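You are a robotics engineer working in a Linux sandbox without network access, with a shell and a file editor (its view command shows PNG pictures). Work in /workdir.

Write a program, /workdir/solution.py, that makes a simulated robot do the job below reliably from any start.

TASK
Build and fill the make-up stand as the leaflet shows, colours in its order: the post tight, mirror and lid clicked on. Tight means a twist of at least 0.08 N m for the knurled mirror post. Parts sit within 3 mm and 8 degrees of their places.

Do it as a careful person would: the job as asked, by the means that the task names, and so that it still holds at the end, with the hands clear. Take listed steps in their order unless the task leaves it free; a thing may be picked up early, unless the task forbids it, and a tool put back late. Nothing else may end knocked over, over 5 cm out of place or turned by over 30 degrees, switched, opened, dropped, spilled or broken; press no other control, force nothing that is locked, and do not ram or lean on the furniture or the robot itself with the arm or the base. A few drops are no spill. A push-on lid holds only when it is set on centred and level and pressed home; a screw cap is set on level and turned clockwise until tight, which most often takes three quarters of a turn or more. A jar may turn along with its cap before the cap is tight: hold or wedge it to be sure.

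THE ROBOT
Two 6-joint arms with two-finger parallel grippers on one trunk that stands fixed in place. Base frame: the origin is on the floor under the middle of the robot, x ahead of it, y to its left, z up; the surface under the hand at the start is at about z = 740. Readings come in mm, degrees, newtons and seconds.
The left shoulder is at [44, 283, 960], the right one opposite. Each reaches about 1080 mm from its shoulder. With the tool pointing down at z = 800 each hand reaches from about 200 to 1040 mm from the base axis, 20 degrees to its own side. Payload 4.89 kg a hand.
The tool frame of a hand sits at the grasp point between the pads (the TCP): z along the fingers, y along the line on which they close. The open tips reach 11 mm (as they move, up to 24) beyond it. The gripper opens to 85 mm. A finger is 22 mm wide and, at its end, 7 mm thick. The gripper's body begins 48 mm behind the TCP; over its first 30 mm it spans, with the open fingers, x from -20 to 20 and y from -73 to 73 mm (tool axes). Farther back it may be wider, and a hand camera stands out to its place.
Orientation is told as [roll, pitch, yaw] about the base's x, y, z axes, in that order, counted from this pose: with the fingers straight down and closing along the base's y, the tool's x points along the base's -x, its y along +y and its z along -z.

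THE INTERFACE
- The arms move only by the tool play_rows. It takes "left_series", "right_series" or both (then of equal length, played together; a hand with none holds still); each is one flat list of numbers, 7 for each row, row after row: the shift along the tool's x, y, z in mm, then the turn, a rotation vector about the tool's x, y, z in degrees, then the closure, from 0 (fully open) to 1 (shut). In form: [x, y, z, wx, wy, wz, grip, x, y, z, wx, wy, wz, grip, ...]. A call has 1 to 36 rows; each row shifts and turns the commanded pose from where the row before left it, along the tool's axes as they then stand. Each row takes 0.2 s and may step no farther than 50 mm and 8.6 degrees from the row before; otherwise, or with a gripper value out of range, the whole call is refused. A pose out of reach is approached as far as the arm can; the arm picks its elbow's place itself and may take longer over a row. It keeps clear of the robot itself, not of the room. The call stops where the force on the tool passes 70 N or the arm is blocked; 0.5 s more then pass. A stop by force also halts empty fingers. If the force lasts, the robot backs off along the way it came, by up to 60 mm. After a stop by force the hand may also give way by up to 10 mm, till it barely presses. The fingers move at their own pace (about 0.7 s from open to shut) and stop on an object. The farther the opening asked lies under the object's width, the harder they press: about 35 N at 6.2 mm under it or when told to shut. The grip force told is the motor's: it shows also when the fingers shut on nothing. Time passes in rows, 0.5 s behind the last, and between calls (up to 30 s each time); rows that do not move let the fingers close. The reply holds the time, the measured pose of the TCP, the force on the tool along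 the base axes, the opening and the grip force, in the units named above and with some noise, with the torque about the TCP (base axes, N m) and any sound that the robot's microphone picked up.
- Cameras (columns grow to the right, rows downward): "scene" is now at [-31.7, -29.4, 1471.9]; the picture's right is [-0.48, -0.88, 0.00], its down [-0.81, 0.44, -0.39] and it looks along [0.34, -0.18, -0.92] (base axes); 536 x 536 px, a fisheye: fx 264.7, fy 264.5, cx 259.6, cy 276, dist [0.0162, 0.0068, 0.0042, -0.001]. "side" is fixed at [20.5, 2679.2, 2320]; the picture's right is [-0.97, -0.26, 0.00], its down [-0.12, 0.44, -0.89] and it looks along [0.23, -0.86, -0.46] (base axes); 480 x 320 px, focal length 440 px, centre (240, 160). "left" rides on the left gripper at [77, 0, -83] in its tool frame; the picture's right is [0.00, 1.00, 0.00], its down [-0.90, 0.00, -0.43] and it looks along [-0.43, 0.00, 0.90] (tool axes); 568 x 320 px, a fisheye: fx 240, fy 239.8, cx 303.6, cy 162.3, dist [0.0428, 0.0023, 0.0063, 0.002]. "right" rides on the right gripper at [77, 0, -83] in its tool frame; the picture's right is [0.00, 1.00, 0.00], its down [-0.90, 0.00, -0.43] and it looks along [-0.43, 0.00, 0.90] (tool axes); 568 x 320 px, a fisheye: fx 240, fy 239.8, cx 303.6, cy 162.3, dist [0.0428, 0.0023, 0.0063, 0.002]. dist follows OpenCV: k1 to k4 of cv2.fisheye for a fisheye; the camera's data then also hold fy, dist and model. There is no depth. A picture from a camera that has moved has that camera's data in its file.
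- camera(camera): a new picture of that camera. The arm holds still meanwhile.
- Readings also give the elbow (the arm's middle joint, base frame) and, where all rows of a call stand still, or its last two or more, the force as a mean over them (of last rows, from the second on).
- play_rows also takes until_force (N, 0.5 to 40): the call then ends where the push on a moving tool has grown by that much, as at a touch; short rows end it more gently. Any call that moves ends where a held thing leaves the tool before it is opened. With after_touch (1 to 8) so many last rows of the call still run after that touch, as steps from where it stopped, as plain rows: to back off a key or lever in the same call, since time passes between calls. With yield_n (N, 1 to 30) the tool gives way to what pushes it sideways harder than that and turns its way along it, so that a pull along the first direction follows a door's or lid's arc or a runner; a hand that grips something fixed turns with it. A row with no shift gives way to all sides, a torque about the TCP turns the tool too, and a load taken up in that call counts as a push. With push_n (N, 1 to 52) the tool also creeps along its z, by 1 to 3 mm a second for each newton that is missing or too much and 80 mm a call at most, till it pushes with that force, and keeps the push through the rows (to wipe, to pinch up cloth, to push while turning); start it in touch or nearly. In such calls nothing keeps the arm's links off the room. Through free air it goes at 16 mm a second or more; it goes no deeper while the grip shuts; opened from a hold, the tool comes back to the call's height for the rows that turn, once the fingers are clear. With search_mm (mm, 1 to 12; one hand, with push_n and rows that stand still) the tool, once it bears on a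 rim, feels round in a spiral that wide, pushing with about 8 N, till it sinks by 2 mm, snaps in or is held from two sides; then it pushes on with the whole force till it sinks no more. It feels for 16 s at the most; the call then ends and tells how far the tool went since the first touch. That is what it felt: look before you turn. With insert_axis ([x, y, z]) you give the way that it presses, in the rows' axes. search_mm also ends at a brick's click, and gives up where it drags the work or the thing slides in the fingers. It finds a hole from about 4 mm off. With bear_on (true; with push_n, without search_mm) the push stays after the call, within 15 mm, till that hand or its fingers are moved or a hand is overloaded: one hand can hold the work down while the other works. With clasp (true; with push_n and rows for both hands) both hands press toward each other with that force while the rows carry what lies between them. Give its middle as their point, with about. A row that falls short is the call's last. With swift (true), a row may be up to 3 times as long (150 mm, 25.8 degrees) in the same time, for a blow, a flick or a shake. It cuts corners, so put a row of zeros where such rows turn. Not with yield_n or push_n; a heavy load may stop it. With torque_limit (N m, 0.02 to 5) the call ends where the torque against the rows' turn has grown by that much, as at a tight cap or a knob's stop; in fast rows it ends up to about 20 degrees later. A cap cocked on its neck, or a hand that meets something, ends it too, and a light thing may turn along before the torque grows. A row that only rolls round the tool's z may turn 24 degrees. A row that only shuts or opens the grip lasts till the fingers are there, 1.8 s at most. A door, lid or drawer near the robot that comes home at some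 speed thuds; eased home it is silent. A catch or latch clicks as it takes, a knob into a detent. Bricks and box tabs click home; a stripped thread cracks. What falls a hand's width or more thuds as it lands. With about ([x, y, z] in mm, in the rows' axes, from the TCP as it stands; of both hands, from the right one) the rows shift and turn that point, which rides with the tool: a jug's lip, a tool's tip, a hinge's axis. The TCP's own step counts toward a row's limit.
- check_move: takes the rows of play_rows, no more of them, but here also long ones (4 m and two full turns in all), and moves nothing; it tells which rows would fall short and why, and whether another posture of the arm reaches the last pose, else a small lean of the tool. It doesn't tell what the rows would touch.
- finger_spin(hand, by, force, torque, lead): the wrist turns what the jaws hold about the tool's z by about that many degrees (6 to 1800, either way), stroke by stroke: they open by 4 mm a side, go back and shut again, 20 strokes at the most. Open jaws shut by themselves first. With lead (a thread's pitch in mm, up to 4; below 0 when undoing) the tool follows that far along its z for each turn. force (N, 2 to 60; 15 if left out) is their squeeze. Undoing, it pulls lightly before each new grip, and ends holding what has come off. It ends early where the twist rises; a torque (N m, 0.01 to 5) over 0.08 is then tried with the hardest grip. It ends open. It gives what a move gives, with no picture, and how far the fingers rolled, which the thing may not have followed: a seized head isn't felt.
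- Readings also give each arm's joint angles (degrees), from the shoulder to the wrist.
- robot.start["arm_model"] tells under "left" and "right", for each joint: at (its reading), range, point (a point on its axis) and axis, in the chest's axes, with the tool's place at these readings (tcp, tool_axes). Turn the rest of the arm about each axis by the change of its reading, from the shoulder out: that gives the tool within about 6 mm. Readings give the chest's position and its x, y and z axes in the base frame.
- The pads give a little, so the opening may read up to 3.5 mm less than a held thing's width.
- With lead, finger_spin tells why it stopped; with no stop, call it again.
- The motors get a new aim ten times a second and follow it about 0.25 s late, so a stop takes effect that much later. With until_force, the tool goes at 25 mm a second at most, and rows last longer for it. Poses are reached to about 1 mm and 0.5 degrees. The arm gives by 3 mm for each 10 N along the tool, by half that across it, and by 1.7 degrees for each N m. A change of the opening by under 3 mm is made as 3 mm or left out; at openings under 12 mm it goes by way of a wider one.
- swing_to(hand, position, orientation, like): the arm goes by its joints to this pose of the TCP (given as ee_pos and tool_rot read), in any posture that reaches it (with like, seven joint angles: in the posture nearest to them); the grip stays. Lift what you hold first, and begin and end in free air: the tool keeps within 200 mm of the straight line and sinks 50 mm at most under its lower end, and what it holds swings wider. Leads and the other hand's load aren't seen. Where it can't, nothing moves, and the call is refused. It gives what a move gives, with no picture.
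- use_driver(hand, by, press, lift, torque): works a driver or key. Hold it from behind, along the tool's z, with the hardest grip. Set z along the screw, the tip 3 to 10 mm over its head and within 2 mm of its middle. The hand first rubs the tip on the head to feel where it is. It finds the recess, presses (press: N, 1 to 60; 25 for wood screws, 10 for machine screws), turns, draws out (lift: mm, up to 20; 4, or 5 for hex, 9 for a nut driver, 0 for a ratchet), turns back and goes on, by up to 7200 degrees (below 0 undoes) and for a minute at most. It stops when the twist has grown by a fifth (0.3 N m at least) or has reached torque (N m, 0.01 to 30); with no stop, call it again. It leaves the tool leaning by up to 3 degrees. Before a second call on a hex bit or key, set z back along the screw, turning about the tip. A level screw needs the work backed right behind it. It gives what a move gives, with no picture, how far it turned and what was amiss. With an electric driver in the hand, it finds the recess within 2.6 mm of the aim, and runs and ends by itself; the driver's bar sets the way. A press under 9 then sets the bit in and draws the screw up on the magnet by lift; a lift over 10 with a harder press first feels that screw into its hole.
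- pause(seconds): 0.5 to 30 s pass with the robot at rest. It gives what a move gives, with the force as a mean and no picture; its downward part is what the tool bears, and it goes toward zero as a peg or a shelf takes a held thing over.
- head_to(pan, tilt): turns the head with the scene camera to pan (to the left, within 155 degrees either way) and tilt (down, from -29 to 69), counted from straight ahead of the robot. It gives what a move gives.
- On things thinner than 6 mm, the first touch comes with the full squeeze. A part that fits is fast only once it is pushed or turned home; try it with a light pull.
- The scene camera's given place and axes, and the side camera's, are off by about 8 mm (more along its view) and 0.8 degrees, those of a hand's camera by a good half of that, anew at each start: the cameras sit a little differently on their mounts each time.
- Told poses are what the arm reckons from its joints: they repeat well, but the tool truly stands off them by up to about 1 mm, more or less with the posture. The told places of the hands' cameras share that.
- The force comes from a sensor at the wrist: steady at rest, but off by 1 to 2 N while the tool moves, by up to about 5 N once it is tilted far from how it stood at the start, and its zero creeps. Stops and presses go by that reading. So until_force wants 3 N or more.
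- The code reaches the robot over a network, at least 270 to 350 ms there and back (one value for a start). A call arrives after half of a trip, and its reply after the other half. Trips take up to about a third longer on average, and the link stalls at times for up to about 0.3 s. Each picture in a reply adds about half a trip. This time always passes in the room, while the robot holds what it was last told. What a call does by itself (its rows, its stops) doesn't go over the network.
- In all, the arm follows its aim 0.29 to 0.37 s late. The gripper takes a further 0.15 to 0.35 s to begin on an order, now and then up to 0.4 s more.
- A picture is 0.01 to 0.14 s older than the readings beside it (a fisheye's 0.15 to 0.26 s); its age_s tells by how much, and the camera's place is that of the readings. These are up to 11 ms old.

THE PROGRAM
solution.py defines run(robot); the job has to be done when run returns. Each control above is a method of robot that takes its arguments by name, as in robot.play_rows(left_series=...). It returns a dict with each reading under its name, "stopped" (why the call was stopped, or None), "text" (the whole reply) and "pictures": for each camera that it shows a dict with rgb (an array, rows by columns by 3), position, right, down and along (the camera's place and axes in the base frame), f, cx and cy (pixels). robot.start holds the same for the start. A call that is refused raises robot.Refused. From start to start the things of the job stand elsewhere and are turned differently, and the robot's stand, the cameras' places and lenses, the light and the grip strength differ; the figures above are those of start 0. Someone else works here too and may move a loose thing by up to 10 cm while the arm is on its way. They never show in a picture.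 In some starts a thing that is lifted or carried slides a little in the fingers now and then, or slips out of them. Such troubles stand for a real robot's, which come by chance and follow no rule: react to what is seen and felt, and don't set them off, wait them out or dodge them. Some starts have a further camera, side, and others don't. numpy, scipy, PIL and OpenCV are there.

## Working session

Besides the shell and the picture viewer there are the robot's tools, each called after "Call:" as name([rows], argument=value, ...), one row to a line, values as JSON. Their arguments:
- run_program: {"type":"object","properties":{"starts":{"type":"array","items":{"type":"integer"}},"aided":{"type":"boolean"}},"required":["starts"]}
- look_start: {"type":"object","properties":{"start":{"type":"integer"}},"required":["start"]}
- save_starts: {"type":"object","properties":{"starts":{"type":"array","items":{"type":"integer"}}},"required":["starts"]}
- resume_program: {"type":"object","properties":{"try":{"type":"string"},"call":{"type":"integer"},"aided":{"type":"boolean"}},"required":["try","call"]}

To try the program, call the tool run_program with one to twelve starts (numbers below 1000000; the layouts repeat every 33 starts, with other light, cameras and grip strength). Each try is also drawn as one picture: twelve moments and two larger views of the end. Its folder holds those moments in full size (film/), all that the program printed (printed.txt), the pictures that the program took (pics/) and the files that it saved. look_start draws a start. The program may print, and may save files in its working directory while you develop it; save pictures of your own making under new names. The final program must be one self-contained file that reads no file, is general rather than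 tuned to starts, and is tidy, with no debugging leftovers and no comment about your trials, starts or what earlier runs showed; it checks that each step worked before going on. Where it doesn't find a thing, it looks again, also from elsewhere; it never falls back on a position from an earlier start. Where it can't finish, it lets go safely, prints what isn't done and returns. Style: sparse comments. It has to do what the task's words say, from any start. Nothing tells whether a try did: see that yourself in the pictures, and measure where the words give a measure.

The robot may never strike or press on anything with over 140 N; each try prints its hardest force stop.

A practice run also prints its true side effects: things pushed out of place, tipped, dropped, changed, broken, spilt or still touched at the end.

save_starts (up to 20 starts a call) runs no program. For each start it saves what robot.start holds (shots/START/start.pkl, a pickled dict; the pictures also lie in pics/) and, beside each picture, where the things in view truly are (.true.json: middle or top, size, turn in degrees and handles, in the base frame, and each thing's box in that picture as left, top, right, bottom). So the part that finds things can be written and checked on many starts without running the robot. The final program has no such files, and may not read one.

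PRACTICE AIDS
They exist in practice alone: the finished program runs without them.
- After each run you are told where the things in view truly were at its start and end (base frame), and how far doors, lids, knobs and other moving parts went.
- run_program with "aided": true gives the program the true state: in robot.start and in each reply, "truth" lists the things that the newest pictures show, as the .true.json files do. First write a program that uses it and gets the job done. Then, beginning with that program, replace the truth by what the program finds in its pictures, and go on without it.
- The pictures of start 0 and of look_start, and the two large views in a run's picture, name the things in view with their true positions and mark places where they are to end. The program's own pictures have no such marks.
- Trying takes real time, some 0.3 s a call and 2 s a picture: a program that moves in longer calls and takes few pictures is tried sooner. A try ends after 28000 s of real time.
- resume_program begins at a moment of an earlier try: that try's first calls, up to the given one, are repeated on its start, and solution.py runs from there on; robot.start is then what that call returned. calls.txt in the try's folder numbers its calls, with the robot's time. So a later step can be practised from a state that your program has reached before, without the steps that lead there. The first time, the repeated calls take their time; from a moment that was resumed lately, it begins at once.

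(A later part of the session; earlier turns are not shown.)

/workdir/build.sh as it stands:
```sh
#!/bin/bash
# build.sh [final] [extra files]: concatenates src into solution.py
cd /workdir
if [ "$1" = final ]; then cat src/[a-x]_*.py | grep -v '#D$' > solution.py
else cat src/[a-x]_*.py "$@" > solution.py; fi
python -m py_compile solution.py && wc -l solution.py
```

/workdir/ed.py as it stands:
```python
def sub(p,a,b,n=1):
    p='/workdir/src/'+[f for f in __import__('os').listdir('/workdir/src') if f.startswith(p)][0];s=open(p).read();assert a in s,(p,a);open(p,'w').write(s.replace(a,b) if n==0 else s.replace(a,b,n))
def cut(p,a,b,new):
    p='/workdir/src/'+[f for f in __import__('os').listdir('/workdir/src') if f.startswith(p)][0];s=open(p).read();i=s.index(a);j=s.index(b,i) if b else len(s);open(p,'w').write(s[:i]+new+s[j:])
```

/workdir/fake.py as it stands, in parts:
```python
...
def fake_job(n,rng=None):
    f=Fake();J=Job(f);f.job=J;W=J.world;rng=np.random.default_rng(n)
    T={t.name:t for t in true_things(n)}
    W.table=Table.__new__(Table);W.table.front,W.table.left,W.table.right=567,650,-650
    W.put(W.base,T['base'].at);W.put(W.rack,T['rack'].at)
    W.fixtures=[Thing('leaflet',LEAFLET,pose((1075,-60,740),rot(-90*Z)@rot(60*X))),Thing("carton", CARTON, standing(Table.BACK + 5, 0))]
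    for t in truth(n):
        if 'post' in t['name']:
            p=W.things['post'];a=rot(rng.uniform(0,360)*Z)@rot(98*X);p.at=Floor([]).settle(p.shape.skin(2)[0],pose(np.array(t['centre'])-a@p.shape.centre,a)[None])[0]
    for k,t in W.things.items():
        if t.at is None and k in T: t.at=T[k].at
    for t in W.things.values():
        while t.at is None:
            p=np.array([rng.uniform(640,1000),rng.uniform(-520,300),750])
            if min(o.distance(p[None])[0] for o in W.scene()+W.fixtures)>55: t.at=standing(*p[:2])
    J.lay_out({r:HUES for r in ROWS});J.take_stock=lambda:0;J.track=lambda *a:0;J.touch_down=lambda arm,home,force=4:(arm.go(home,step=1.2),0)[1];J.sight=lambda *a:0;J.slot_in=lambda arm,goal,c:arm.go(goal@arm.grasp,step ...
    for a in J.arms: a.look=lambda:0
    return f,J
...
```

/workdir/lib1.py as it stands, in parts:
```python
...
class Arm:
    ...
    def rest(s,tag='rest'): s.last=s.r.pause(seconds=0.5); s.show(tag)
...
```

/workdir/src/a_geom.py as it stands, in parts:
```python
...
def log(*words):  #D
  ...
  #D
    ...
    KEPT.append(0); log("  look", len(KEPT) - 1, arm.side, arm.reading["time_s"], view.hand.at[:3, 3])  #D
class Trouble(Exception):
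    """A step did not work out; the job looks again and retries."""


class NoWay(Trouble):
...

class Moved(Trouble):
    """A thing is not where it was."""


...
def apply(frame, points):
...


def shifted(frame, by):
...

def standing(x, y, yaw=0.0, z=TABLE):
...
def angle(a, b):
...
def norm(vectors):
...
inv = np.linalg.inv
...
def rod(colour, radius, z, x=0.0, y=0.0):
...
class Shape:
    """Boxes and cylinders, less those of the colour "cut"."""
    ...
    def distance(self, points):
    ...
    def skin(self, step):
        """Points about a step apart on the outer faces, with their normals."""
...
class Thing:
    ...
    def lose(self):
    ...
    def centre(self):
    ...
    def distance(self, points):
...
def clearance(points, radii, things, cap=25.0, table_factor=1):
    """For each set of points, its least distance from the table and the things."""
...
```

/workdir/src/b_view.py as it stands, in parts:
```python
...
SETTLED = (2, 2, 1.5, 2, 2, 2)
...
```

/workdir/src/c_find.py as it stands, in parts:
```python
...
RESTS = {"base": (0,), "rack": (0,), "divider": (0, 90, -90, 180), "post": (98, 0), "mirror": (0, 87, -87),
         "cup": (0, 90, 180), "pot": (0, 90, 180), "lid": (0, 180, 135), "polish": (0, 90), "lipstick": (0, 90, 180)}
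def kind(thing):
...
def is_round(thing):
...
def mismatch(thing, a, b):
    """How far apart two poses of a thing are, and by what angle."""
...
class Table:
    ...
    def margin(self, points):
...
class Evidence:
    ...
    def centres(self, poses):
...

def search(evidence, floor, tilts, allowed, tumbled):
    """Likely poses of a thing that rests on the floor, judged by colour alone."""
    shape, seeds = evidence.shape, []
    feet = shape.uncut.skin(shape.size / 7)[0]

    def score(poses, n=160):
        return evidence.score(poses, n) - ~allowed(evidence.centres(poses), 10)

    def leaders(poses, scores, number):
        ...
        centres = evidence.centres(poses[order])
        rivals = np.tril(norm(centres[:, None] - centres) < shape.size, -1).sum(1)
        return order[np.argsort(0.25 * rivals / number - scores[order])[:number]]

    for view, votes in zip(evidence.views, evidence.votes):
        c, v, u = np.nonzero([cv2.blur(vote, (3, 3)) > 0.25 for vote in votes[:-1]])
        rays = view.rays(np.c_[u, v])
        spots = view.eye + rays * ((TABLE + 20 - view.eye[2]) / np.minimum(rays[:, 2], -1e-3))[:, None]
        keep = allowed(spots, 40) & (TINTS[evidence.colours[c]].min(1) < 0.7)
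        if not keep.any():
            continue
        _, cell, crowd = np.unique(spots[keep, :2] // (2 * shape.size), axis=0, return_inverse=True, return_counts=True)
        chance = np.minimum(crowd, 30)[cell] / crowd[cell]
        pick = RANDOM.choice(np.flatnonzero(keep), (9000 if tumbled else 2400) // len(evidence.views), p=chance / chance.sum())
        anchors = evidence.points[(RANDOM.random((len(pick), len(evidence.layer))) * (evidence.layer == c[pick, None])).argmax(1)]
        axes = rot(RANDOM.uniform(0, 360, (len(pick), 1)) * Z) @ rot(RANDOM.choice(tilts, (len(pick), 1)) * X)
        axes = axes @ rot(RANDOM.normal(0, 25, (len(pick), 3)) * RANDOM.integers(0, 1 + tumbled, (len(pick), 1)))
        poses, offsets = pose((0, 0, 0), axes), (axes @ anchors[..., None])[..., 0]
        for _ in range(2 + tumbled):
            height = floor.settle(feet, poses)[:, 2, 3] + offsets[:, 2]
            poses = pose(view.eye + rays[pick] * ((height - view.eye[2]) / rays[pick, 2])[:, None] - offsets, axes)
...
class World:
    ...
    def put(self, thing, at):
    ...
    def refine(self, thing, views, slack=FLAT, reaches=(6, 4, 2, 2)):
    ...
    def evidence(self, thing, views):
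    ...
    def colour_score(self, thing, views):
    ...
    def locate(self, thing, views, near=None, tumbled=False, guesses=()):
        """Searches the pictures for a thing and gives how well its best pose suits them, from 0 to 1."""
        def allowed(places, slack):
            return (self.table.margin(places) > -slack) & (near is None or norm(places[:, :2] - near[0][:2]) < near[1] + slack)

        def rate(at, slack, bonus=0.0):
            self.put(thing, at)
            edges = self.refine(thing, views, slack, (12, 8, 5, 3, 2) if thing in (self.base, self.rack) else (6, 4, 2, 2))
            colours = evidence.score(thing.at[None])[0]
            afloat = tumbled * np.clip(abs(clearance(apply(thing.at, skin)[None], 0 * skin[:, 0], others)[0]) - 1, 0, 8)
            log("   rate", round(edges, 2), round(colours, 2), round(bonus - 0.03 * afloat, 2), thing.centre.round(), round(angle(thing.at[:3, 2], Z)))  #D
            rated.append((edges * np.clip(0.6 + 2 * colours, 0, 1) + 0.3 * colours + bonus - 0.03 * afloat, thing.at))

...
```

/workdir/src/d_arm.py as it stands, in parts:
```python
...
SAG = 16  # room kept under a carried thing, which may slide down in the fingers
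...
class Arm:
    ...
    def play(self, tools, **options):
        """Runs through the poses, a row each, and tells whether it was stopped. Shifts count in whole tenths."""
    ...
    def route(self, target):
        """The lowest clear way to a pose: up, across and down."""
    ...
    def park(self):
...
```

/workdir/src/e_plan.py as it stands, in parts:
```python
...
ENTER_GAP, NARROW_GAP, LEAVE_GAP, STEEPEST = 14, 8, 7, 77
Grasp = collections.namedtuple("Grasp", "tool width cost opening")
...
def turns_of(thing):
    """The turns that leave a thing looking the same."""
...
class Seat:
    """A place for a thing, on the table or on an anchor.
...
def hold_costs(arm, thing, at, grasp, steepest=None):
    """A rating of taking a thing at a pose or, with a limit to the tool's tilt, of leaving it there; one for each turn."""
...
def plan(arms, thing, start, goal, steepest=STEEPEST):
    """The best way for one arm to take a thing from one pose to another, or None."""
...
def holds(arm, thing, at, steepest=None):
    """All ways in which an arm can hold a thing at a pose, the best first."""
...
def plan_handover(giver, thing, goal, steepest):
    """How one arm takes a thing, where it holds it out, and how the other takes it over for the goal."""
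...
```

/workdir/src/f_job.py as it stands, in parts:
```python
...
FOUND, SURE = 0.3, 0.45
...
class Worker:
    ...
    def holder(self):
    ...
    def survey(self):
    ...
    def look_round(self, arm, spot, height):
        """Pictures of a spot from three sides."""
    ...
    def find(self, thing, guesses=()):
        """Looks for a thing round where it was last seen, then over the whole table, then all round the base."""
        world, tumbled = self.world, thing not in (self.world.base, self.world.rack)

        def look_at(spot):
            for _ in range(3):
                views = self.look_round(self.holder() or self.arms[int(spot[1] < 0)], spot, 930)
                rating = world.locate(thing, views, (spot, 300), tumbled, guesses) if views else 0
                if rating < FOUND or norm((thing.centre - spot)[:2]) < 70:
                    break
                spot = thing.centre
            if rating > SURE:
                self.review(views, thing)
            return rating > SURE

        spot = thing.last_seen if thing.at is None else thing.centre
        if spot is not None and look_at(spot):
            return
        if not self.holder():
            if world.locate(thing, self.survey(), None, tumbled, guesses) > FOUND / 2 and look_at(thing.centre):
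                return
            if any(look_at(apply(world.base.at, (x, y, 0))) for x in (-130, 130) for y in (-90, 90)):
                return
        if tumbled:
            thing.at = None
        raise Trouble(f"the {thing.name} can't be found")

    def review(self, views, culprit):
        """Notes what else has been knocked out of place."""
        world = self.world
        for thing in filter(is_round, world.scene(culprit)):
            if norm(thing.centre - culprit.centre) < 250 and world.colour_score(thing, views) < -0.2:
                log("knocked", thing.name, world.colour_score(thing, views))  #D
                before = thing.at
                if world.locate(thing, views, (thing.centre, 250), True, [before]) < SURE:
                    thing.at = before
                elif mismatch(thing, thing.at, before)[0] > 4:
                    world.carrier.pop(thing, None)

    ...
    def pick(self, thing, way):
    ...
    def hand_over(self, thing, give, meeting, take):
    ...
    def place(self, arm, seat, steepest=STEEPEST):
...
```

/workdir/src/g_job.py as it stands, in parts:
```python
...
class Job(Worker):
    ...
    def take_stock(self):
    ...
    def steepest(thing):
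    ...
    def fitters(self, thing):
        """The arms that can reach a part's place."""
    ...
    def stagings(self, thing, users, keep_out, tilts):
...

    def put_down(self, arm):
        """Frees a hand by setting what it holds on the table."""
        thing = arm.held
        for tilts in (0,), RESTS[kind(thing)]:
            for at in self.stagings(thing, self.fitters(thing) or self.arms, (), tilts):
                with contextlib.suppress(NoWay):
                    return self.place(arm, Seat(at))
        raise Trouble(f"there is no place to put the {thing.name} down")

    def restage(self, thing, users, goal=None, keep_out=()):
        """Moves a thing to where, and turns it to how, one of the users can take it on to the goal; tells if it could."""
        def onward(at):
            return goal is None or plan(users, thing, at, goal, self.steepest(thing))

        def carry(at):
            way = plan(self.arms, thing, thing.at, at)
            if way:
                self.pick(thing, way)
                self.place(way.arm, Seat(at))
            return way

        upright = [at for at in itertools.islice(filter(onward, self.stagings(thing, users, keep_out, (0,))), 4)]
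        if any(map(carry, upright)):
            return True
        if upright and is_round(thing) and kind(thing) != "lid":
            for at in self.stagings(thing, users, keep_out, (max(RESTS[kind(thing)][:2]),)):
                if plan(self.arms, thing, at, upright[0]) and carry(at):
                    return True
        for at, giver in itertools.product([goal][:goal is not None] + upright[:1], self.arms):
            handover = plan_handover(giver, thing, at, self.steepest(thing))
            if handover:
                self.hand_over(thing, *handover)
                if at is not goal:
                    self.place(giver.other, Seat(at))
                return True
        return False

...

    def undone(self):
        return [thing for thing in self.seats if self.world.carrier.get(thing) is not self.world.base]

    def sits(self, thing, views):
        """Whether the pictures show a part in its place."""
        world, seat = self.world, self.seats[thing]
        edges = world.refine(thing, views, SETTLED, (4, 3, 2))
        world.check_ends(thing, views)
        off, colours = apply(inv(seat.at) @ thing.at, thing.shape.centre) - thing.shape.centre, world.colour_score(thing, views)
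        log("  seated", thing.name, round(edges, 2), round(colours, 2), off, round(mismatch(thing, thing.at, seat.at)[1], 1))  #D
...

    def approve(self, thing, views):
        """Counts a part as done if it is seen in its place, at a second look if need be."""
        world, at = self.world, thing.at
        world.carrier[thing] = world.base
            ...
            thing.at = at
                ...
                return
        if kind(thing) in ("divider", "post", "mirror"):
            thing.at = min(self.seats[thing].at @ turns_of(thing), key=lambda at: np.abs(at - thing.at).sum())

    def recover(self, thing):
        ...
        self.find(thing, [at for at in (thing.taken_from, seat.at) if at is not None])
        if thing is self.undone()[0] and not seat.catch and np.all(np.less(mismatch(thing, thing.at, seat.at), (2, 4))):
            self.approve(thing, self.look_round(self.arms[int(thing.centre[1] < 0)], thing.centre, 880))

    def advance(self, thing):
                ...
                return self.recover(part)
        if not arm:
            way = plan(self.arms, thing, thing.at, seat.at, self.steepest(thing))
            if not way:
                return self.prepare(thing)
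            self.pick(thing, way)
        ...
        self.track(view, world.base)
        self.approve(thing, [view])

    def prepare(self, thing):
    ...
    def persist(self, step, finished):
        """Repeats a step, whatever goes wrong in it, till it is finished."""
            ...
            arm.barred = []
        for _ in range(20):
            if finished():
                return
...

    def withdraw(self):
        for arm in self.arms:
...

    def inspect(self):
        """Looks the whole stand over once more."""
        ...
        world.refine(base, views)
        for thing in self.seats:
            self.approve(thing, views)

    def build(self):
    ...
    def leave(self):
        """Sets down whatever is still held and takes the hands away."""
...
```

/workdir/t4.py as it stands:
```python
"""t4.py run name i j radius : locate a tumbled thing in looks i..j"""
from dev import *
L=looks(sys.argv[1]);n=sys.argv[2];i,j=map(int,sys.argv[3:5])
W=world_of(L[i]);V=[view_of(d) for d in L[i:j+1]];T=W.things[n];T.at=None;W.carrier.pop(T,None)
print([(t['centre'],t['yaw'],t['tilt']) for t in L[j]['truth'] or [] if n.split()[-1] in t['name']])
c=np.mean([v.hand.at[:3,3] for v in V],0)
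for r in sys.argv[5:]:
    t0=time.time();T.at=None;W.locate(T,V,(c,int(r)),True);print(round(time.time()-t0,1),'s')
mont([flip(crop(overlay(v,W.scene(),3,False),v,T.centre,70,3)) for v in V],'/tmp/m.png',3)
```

```bash
cd /workdir; python - <<'E'
from ed import *
# search with a distance penalty
sub('c','def search(evidence, floor, tilts, allowed, tumbled):','def search(evidence, floor, tilts, doubt, tumbled):')
sub('c','''- ~allowed(evidence.centres(poses), 10)''','''- doubt(evidence.centres(poses), 10)''')
sub('c','''keep = allowed(spots, 40) & (''','''keep = (doubt(spots, 40) < 1) & (''')
sub('c','''chance = np.minimum(crowd, 30)[cell] / crowd[cell]''','''chance = np.minimum(crowd, 30)[cell] / crowd[cell] * np.exp(-25 * doubt(spots[keep], 40))''')
cut('c','''        def allowed(places, slack):''','''        def rate(''','''        def doubt(places, slack):
            away = 0 if near is None else norm(places[..., :2] - near[0][:2]) - slack
            return 0.0003 * away + ((self.table.margin(places) < -slack) | (away > (near[1] if near else 1)))

''')
sub('c','search(evidence, floor, tilts, allowed, tumbled)','search(evidence, floor, tilts, doubt, tumbled)')
sub('c','''            afloat = tumbled * np.clip(abs(clearance(apply(thing.at, skin)[None], 0 * skin[:, 0], others)[0]) - 1, 0, 8)
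''','''            afloat = np.clip(abs(clearance(apply(thing.at, skin)[None], 0 * skin[:, 0], others)[0]) - 1, 0, 8)
            bonus -= tumbled * 0.03 * afloat + doubt(thing.centre, 20) % 1
''')
sub('c','round(bonus - 0.03 * afloat, 2)','round(bonus, 2)')
sub('c',' + bonus - 0.03 * afloat, thing.at))',' + bonus, thing.at))')
sub('c',' + doubt(thing.centre, 20) % 1',' + min(doubt(thing.centre, 20), 0.1)')

sub('a','''class Trouble(Exception):
    """A step did not work out; the job looks again and retries."""
''','''class Trouble(Exception):
    """A step did not work out; the job looks again and retries, as often as its patience allows."""
    patience = 8
''')
sub('a','''class Moved(Trouble):''','''class Missing(Trouble):
    """A thing is nowhere to be seen."""
    patience = 3


class Moved(Trouble):''')
cut('f','''        world, tumbled = self.world, thing not in''','''    def review(''','''        world, tumbled, best = self.world, thing not in (self.world.base, self.world.rack), (FOUND, None)

        def look_at(spot):
            nonlocal best
            for _ in range(3):
                views = self.look_round(self.holder() or self.arms[int(spot[1] < 0)], spot, 930)
                rating = world.locate(thing, views, (spot, 300), tumbled, guesses) if views else 0
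                if rating < FOUND or norm((thing.centre - spot)[:2]) < 70:
                    break
                spot = thing.centre
            if rating > SURE:
                self.review(views, thing)
            elif rating > best[0]:
                best = rating, thing.at
            if rating <= SURE and tumbled:
                thing.at = None
            return rating > SURE

        spot = thing.last_seen = thing.last_seen if thing.at is None else thing.centre
        if spot is not None and look_at(spot):
            return
        if not self.holder():
            if world.locate(thing, self.survey(), None, tumbled, guesses) > FOUND / 2 and look_at(thing.centre):
                return
            if any(look_at(apply(world.base.at, (x, y, 0))) for x in (-130, 130) for y in (-90, 90)):
                return
        if best[1] is None:
            raise Missing(f"the {thing.name} can't be found")
        world.put(thing, best[1])

''')

cut('g','''    def put_down(self, arm):''','''    def undone(self):''','''    def lay_downs(self, thing, keep_out=()):
        """Poses in the open at which to let go of a thing: upright, any way up, and just over the table."""
        users, rests = self.fitters(thing) or self.arms, RESTS[kind(thing)]
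        for tilts, rise in ((0,), 0), (rests, 0), (rests, 5):
            yield from (shifted(at, rise * Z) for at in self.stagings(thing, users, keep_out, tilts))

    def put_down(self, arm, keep_out=()):
        """Frees a hand by setting what it holds on the table, and sees how that has come to rest."""
        thing = arm.held
        for at in self.lay_downs(thing, keep_out):
            with contextlib.suppress(NoWay):
                self.place(arm, Seat(at))
            if not arm.held:
                return self.find(thing, [at])
        raise Trouble(f"there is no place to put the {thing.name} down")

    def takings(self, thing):
        return sorted((way for arm in self.arms for way in holds(arm, thing, thing.at)), key=lambda way: way.cost)

    def restage(self, thing, users, goal=None, keep_out=()):
        """Moves a thing to where, and turns it to how, one of the users can take it on to the goal; tells if it could."""
        def onward(at):
            return goal is None or plan(users, thing, at, goal, self.steepest(thing))

        def carry(at):
            way = plan(self.arms, thing, thing.at, at)
            if way:
                self.pick(thing, way)
                self.place(way.arm, Seat(at))
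            return way

        takings = self.takings(thing)
        if not takings:
            return False
        upright = list(itertools.islice(filter(onward, self.stagings(thing, users, keep_out, (0,))), 4))
        if any(map(carry, upright)):
            return True
        if upright and is_round(thing) and kind(thing) != "lid" and angle(thing.at[:3, 2], Z) > 120:
            for at in self.stagings(thing, users, keep_out, (max(RESTS[kind(thing)][:2]),)):
                if plan(self.arms, thing, at, upright[0]) and carry(at):
                    return True
        for at, giver in itertools.product([goal][:goal is not None] + upright[:1], self.arms):
            handover = plan_handover(giver, thing, at, self.steepest(thing))
            if handover:
                self.hand_over(thing, *handover)
                if at is not goal:
                    self.place(giver.other, Seat(at))
                return True
        for way in takings[:6]:
            if any(hold_costs(way.arm, thing, at, way.grasp, STEEPEST).min() < np.inf for at in self.lay_downs(thing, keep_out)):
                self.pick(thing, way)
                self.put_down(way.arm, keep_out)
                return True
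        return False

    def crowd(self, thing, at, distance):
        """The parts that could be taken away from round a pose of a thing, the nearest first."""
        points, undone = apply(at, thing.shape.skin(12)[0]), self.undone()
        gaps = {other: other.distance(points).min() for other in self.seats if other is not thing and other.at is not None
                and (other in undone or kind(other) in ("cup", "polish", "lipstick"))}
        return [other for other in sorted(gaps, key=gaps.get) if gaps[other] < distance]

    def clear_around(self, thing):
        """Moves other parts away till the hand has room to take a part and to put it in its place."""
        goal = self.seats[thing].at
        keep_out = [Thing("spot", Shape(rod("table", 90, (0, 1))), standing(*at[:2, 3])) for at in (thing.at, goal)]
        if self.takings(thing):
            others = [other for other in self.crowd(thing, goal, 90) if other not in list(self.seats)[:list(self.seats).index(thing)]]
            if any(self.restage(other, self.arms, keep_out=keep_out) for other in others):
                return
        else:
            for other in self.crowd(thing, thing.at, 90)[:4]:
                if self.restage(other, self.arms, keep_out=keep_out) and self.restage(thing, self.arms, keep_out=keep_out):
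                    return
        self.find(thing)
        raise Trouble(f"the {thing.name} can't be taken")

''')
sub('g','''        edges = world.refine(thing, views, SETTLED, (4, 3, 2))
''','''        start, ideas = thing.at, []
        for rise in (0, 8, 16) if kind(thing) == "divider" else (0,):
            thing.at = shifted(start, rise * Z)
            ideas.append((world.refine(thing, views, SETTLED, (4, 3, 2)) - rise / 200, thing.at))
        edges, thing.at = max(ideas, key=lambda idea: idea[0])
''')
cut('g','''    def approve(self, thing, views):''','''        if kind(thing) in ("divider", "post"''','''    def approve(self, thing, views=()):
        """Counts a part as done if it is seen in its place, from all round if need be."""
        world, at = self.world, thing.at
        world.carrier[thing] = world.base
        if not (views and self.sits(thing, views)):
            thing.at = at
            views = self.look_round(self.arms[int(thing.centre[1] < 0)], thing.centre, 880) or views
            if not (views and world.refine(world.base, views) > FOUND and self.sits(thing, views)):
                del world.carrier[thing]
                self.find(thing, [thing.at])
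                return
''')
sub('g','''            self.approve(thing, self.look_round(self.arms[int(thing.centre[1] < 0)], thing.centre, 880))''','''            self.approve(thing)''')
sub('g','''        self.approve(thing, [view])
''','''        self.approve(thing, [] if kind(thing) == "divider" else [view])
''')
sub('g','''        if not arm:
            way = plan(''','''        if not arm:
            if any(self.restage(other, self.arms) for other in self.crowd(thing, seat.at, 2)):
                return
            way = plan(''')
cut('g','''        for _ in range(20):
            if finished():''','''    def withdraw(''','''        troubles = collections.Counter()
        for _ in range(30):
            if finished():
                return
            try:
                step()
            except Trouble as trouble:
                log("TROUBLE", trouble)  #D
                self.misses += not isinstance(trouble, Moved)
                self.withdraw()
                troubles[str(trouble)] += 1
                if troubles[str(trouble)] >= trouble.patience:
                    raise
        raise Trouble("a step keeps failing")

''')
E
./build.sh; python t4.py 014_start35 'first short divider' 40 42 300 | tail -3
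```

```text
1982 solution.py
  notch [0.64 0.73]
locate first short divider 0.75 (array([909., 297., 755.]), 123)
4.2 s
```

```bash
cd /workdir; python - <<'E'
from ed import *
sub('g',''' and kind(thing) != "lid" and angle(thing.at[:3, 2], Z) > 120:''',''' and kind(thing) != "lid":''')
cut('g','''        off, colours = apply(inv(seat.at)''','''    def approve(''','''        log("  seated", thing.name, round(edges, 2), round(world.colour_score(thing, views), 2), apply(inv(self.seats[thing].at) @ thing.at, thing.shape.centre) - thing.shape.centre, round(mismatch(thing, thing.at, self.seats[thing].at)[1], 1))  #D
        return edges + world.colour_score(thing, views) / 2 > 0.1 and self.in_place(thing)

''')
sub('g','''    def sits(self, thing, views):
        """Whether the pictures show a part in its place."""
        world, seat = self.world, self.seats[thing]
        start, ideas = thing.at, []
''','''    def in_place(self, thing):
        goal = self.seats[thing].at
        return norm((thing.centre - apply(goal, thing.shape.centre)) * (1, 1, 0.7)) < 2.6 and mismatch(thing, thing.at, goal)[1] < 6

    def sits(self, thing, views):
        """Whether the pictures show a part in its place."""
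        world, start, ideas = self.world, thing.at, []
''')
sub('g','''                self.find(thing, [thing.at])
                return
''','''                self.find(thing, [thing.at])
                if not self.in_place(thing):
                    return
                world.carrier[thing] = world.base
''')
sub('g','''not seat.catch and np.all(np.less(mismatch(thing, thing.at, seat.at), (2, 4))):''','''not seat.catch and self.in_place(thing):''')
sub('g','''        for thing in self.seats:
            self.approve(thing, views)''','''        for thing in self.seats:
            if kind(thing) not in ("divider", "post"):
                self.approve(thing, views)''')
E
cat > x_drop.py <<'E'


class Dropper(Job):
    P = 0.7
    def hover(self, arm, seat, steepest):
        thing, rng = arm.held, self.rng
        first = seat.anchor and thing.name not in self.tried
        if seat.anchor: self.tried.add(thing.name)
        if rng.random() < (self.P if first else 0.04):
            costs = hold_costs(arm, thing, seat.at, Grasp(arm.grasp, arm.width, 0, None), steepest)
            if costs.min() < np.inf:
                costs += angle((seat.at @ turns_of(thing) @ arm.grasp)[:, :3, 0], arm.aim[:3, 0]) / 200
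                arm.other.park()
                tools = arm.route(shifted(seat.at @ turns_of(thing)[costs.argmin()] @ arm.grasp, (seat.entry + SAG + 8) * Z))
                k = int(np.clip(rng.uniform(-0.1, 1.1), 0, 1) * (len(tools) - 1))
                if k: arm.play(tools[:k])
                arm.held = None; arm.opening = min(85, arm.width + 9)
                arm.play(np.concatenate([tools[k:k + 3], tools[min(k + 2, len(tools) - 1)][None]]))
                thing.at = arm.at @ inv(arm.grasp); thing.lose()
                log("DROP", thing.name, k, len(tools), arm.reading["time_s"], thing.last_seen.round()); self.drops += 1
                raise Trouble(f"the {thing.name} was dropped")
        return super().hover(arm, seat, steepest)

    def advance(self, thing):
        if max(a.reading["time_s"] for a in self.arms) > self.until: raise TimeoutError
        return super().advance(thing)


def run(robot):
    job = Dropper(robot); world = job.world; out = []
    job.rng, job.tried, job.drops = np.random.default_rng(int(1000 * sum(robot.start["left_ee_pos"]))), set(), 0
    job.take_stock(); job.persist(job.arrange, lambda: job.arranged)
    for part in list(job.seats):
        now = max(a.reading["time_s"] for a in job.arms); job.until = now + 700
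        if now > 3600: out.append("time"); break
        if part not in job.seats: continue
        try:
            job.persist(lambda: job.advance(job.undone()[0]), lambda: part not in job.undone())
        except (Trouble, TimeoutError) as t:
            bad = job.undone()[0]
            log("FAIL", bad.name, repr(t)); out.append(bad.name); job.leave()
            for other in list(job.seats):
                if other is bad or (bad.name, other.name) in (("post", "mirror"), ("pot", "lid")) or bad.name == "long divider" and "short" in other.name:
                    del job.seats[other]
    else:
        if not out: job.inspect(); out += ["undone " + t.name for t in job.undone()]
    print(job.drops, "drops;", out); job.leave()
E
./build.sh x_drop.py; df -h /workdir | tail -1; du -sh runs; python fake.py q 3
```

```text
2034 solution.py
/dev/vda        252G  2.9G   79G   4% /
1.4G	runs
Traceback (most recent call last):
  File "/workdir/fake.py", line 51, in <module>
    try: J.build();res='ok'
         ~~~~~~~^^
  File "<string>", line 1956, in build
  File "<string>", line 1925, in persist
  File "<string>", line 1956, in <lambda>
  File "<string>", line 1904, in advance
  File "<string>", line 1865, in approve
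  File "<string>", line 762, in refine
  File "<string>", line 491, in fit
  File "<string>", line 432, in match_edges
AttributeError: 'int' object has no attribute 'eye'
```

```bash
cd /workdir; sed -i 's/J.sight=lambda \*a:0;/J.sight=lambda *a:0;W.refine=lambda *a:1;J.find=lambda *a:0;/' fake.py; python fake.py q 3
```

```text
3 ok sim 746 cpu 25 picks 18 [] set()
```

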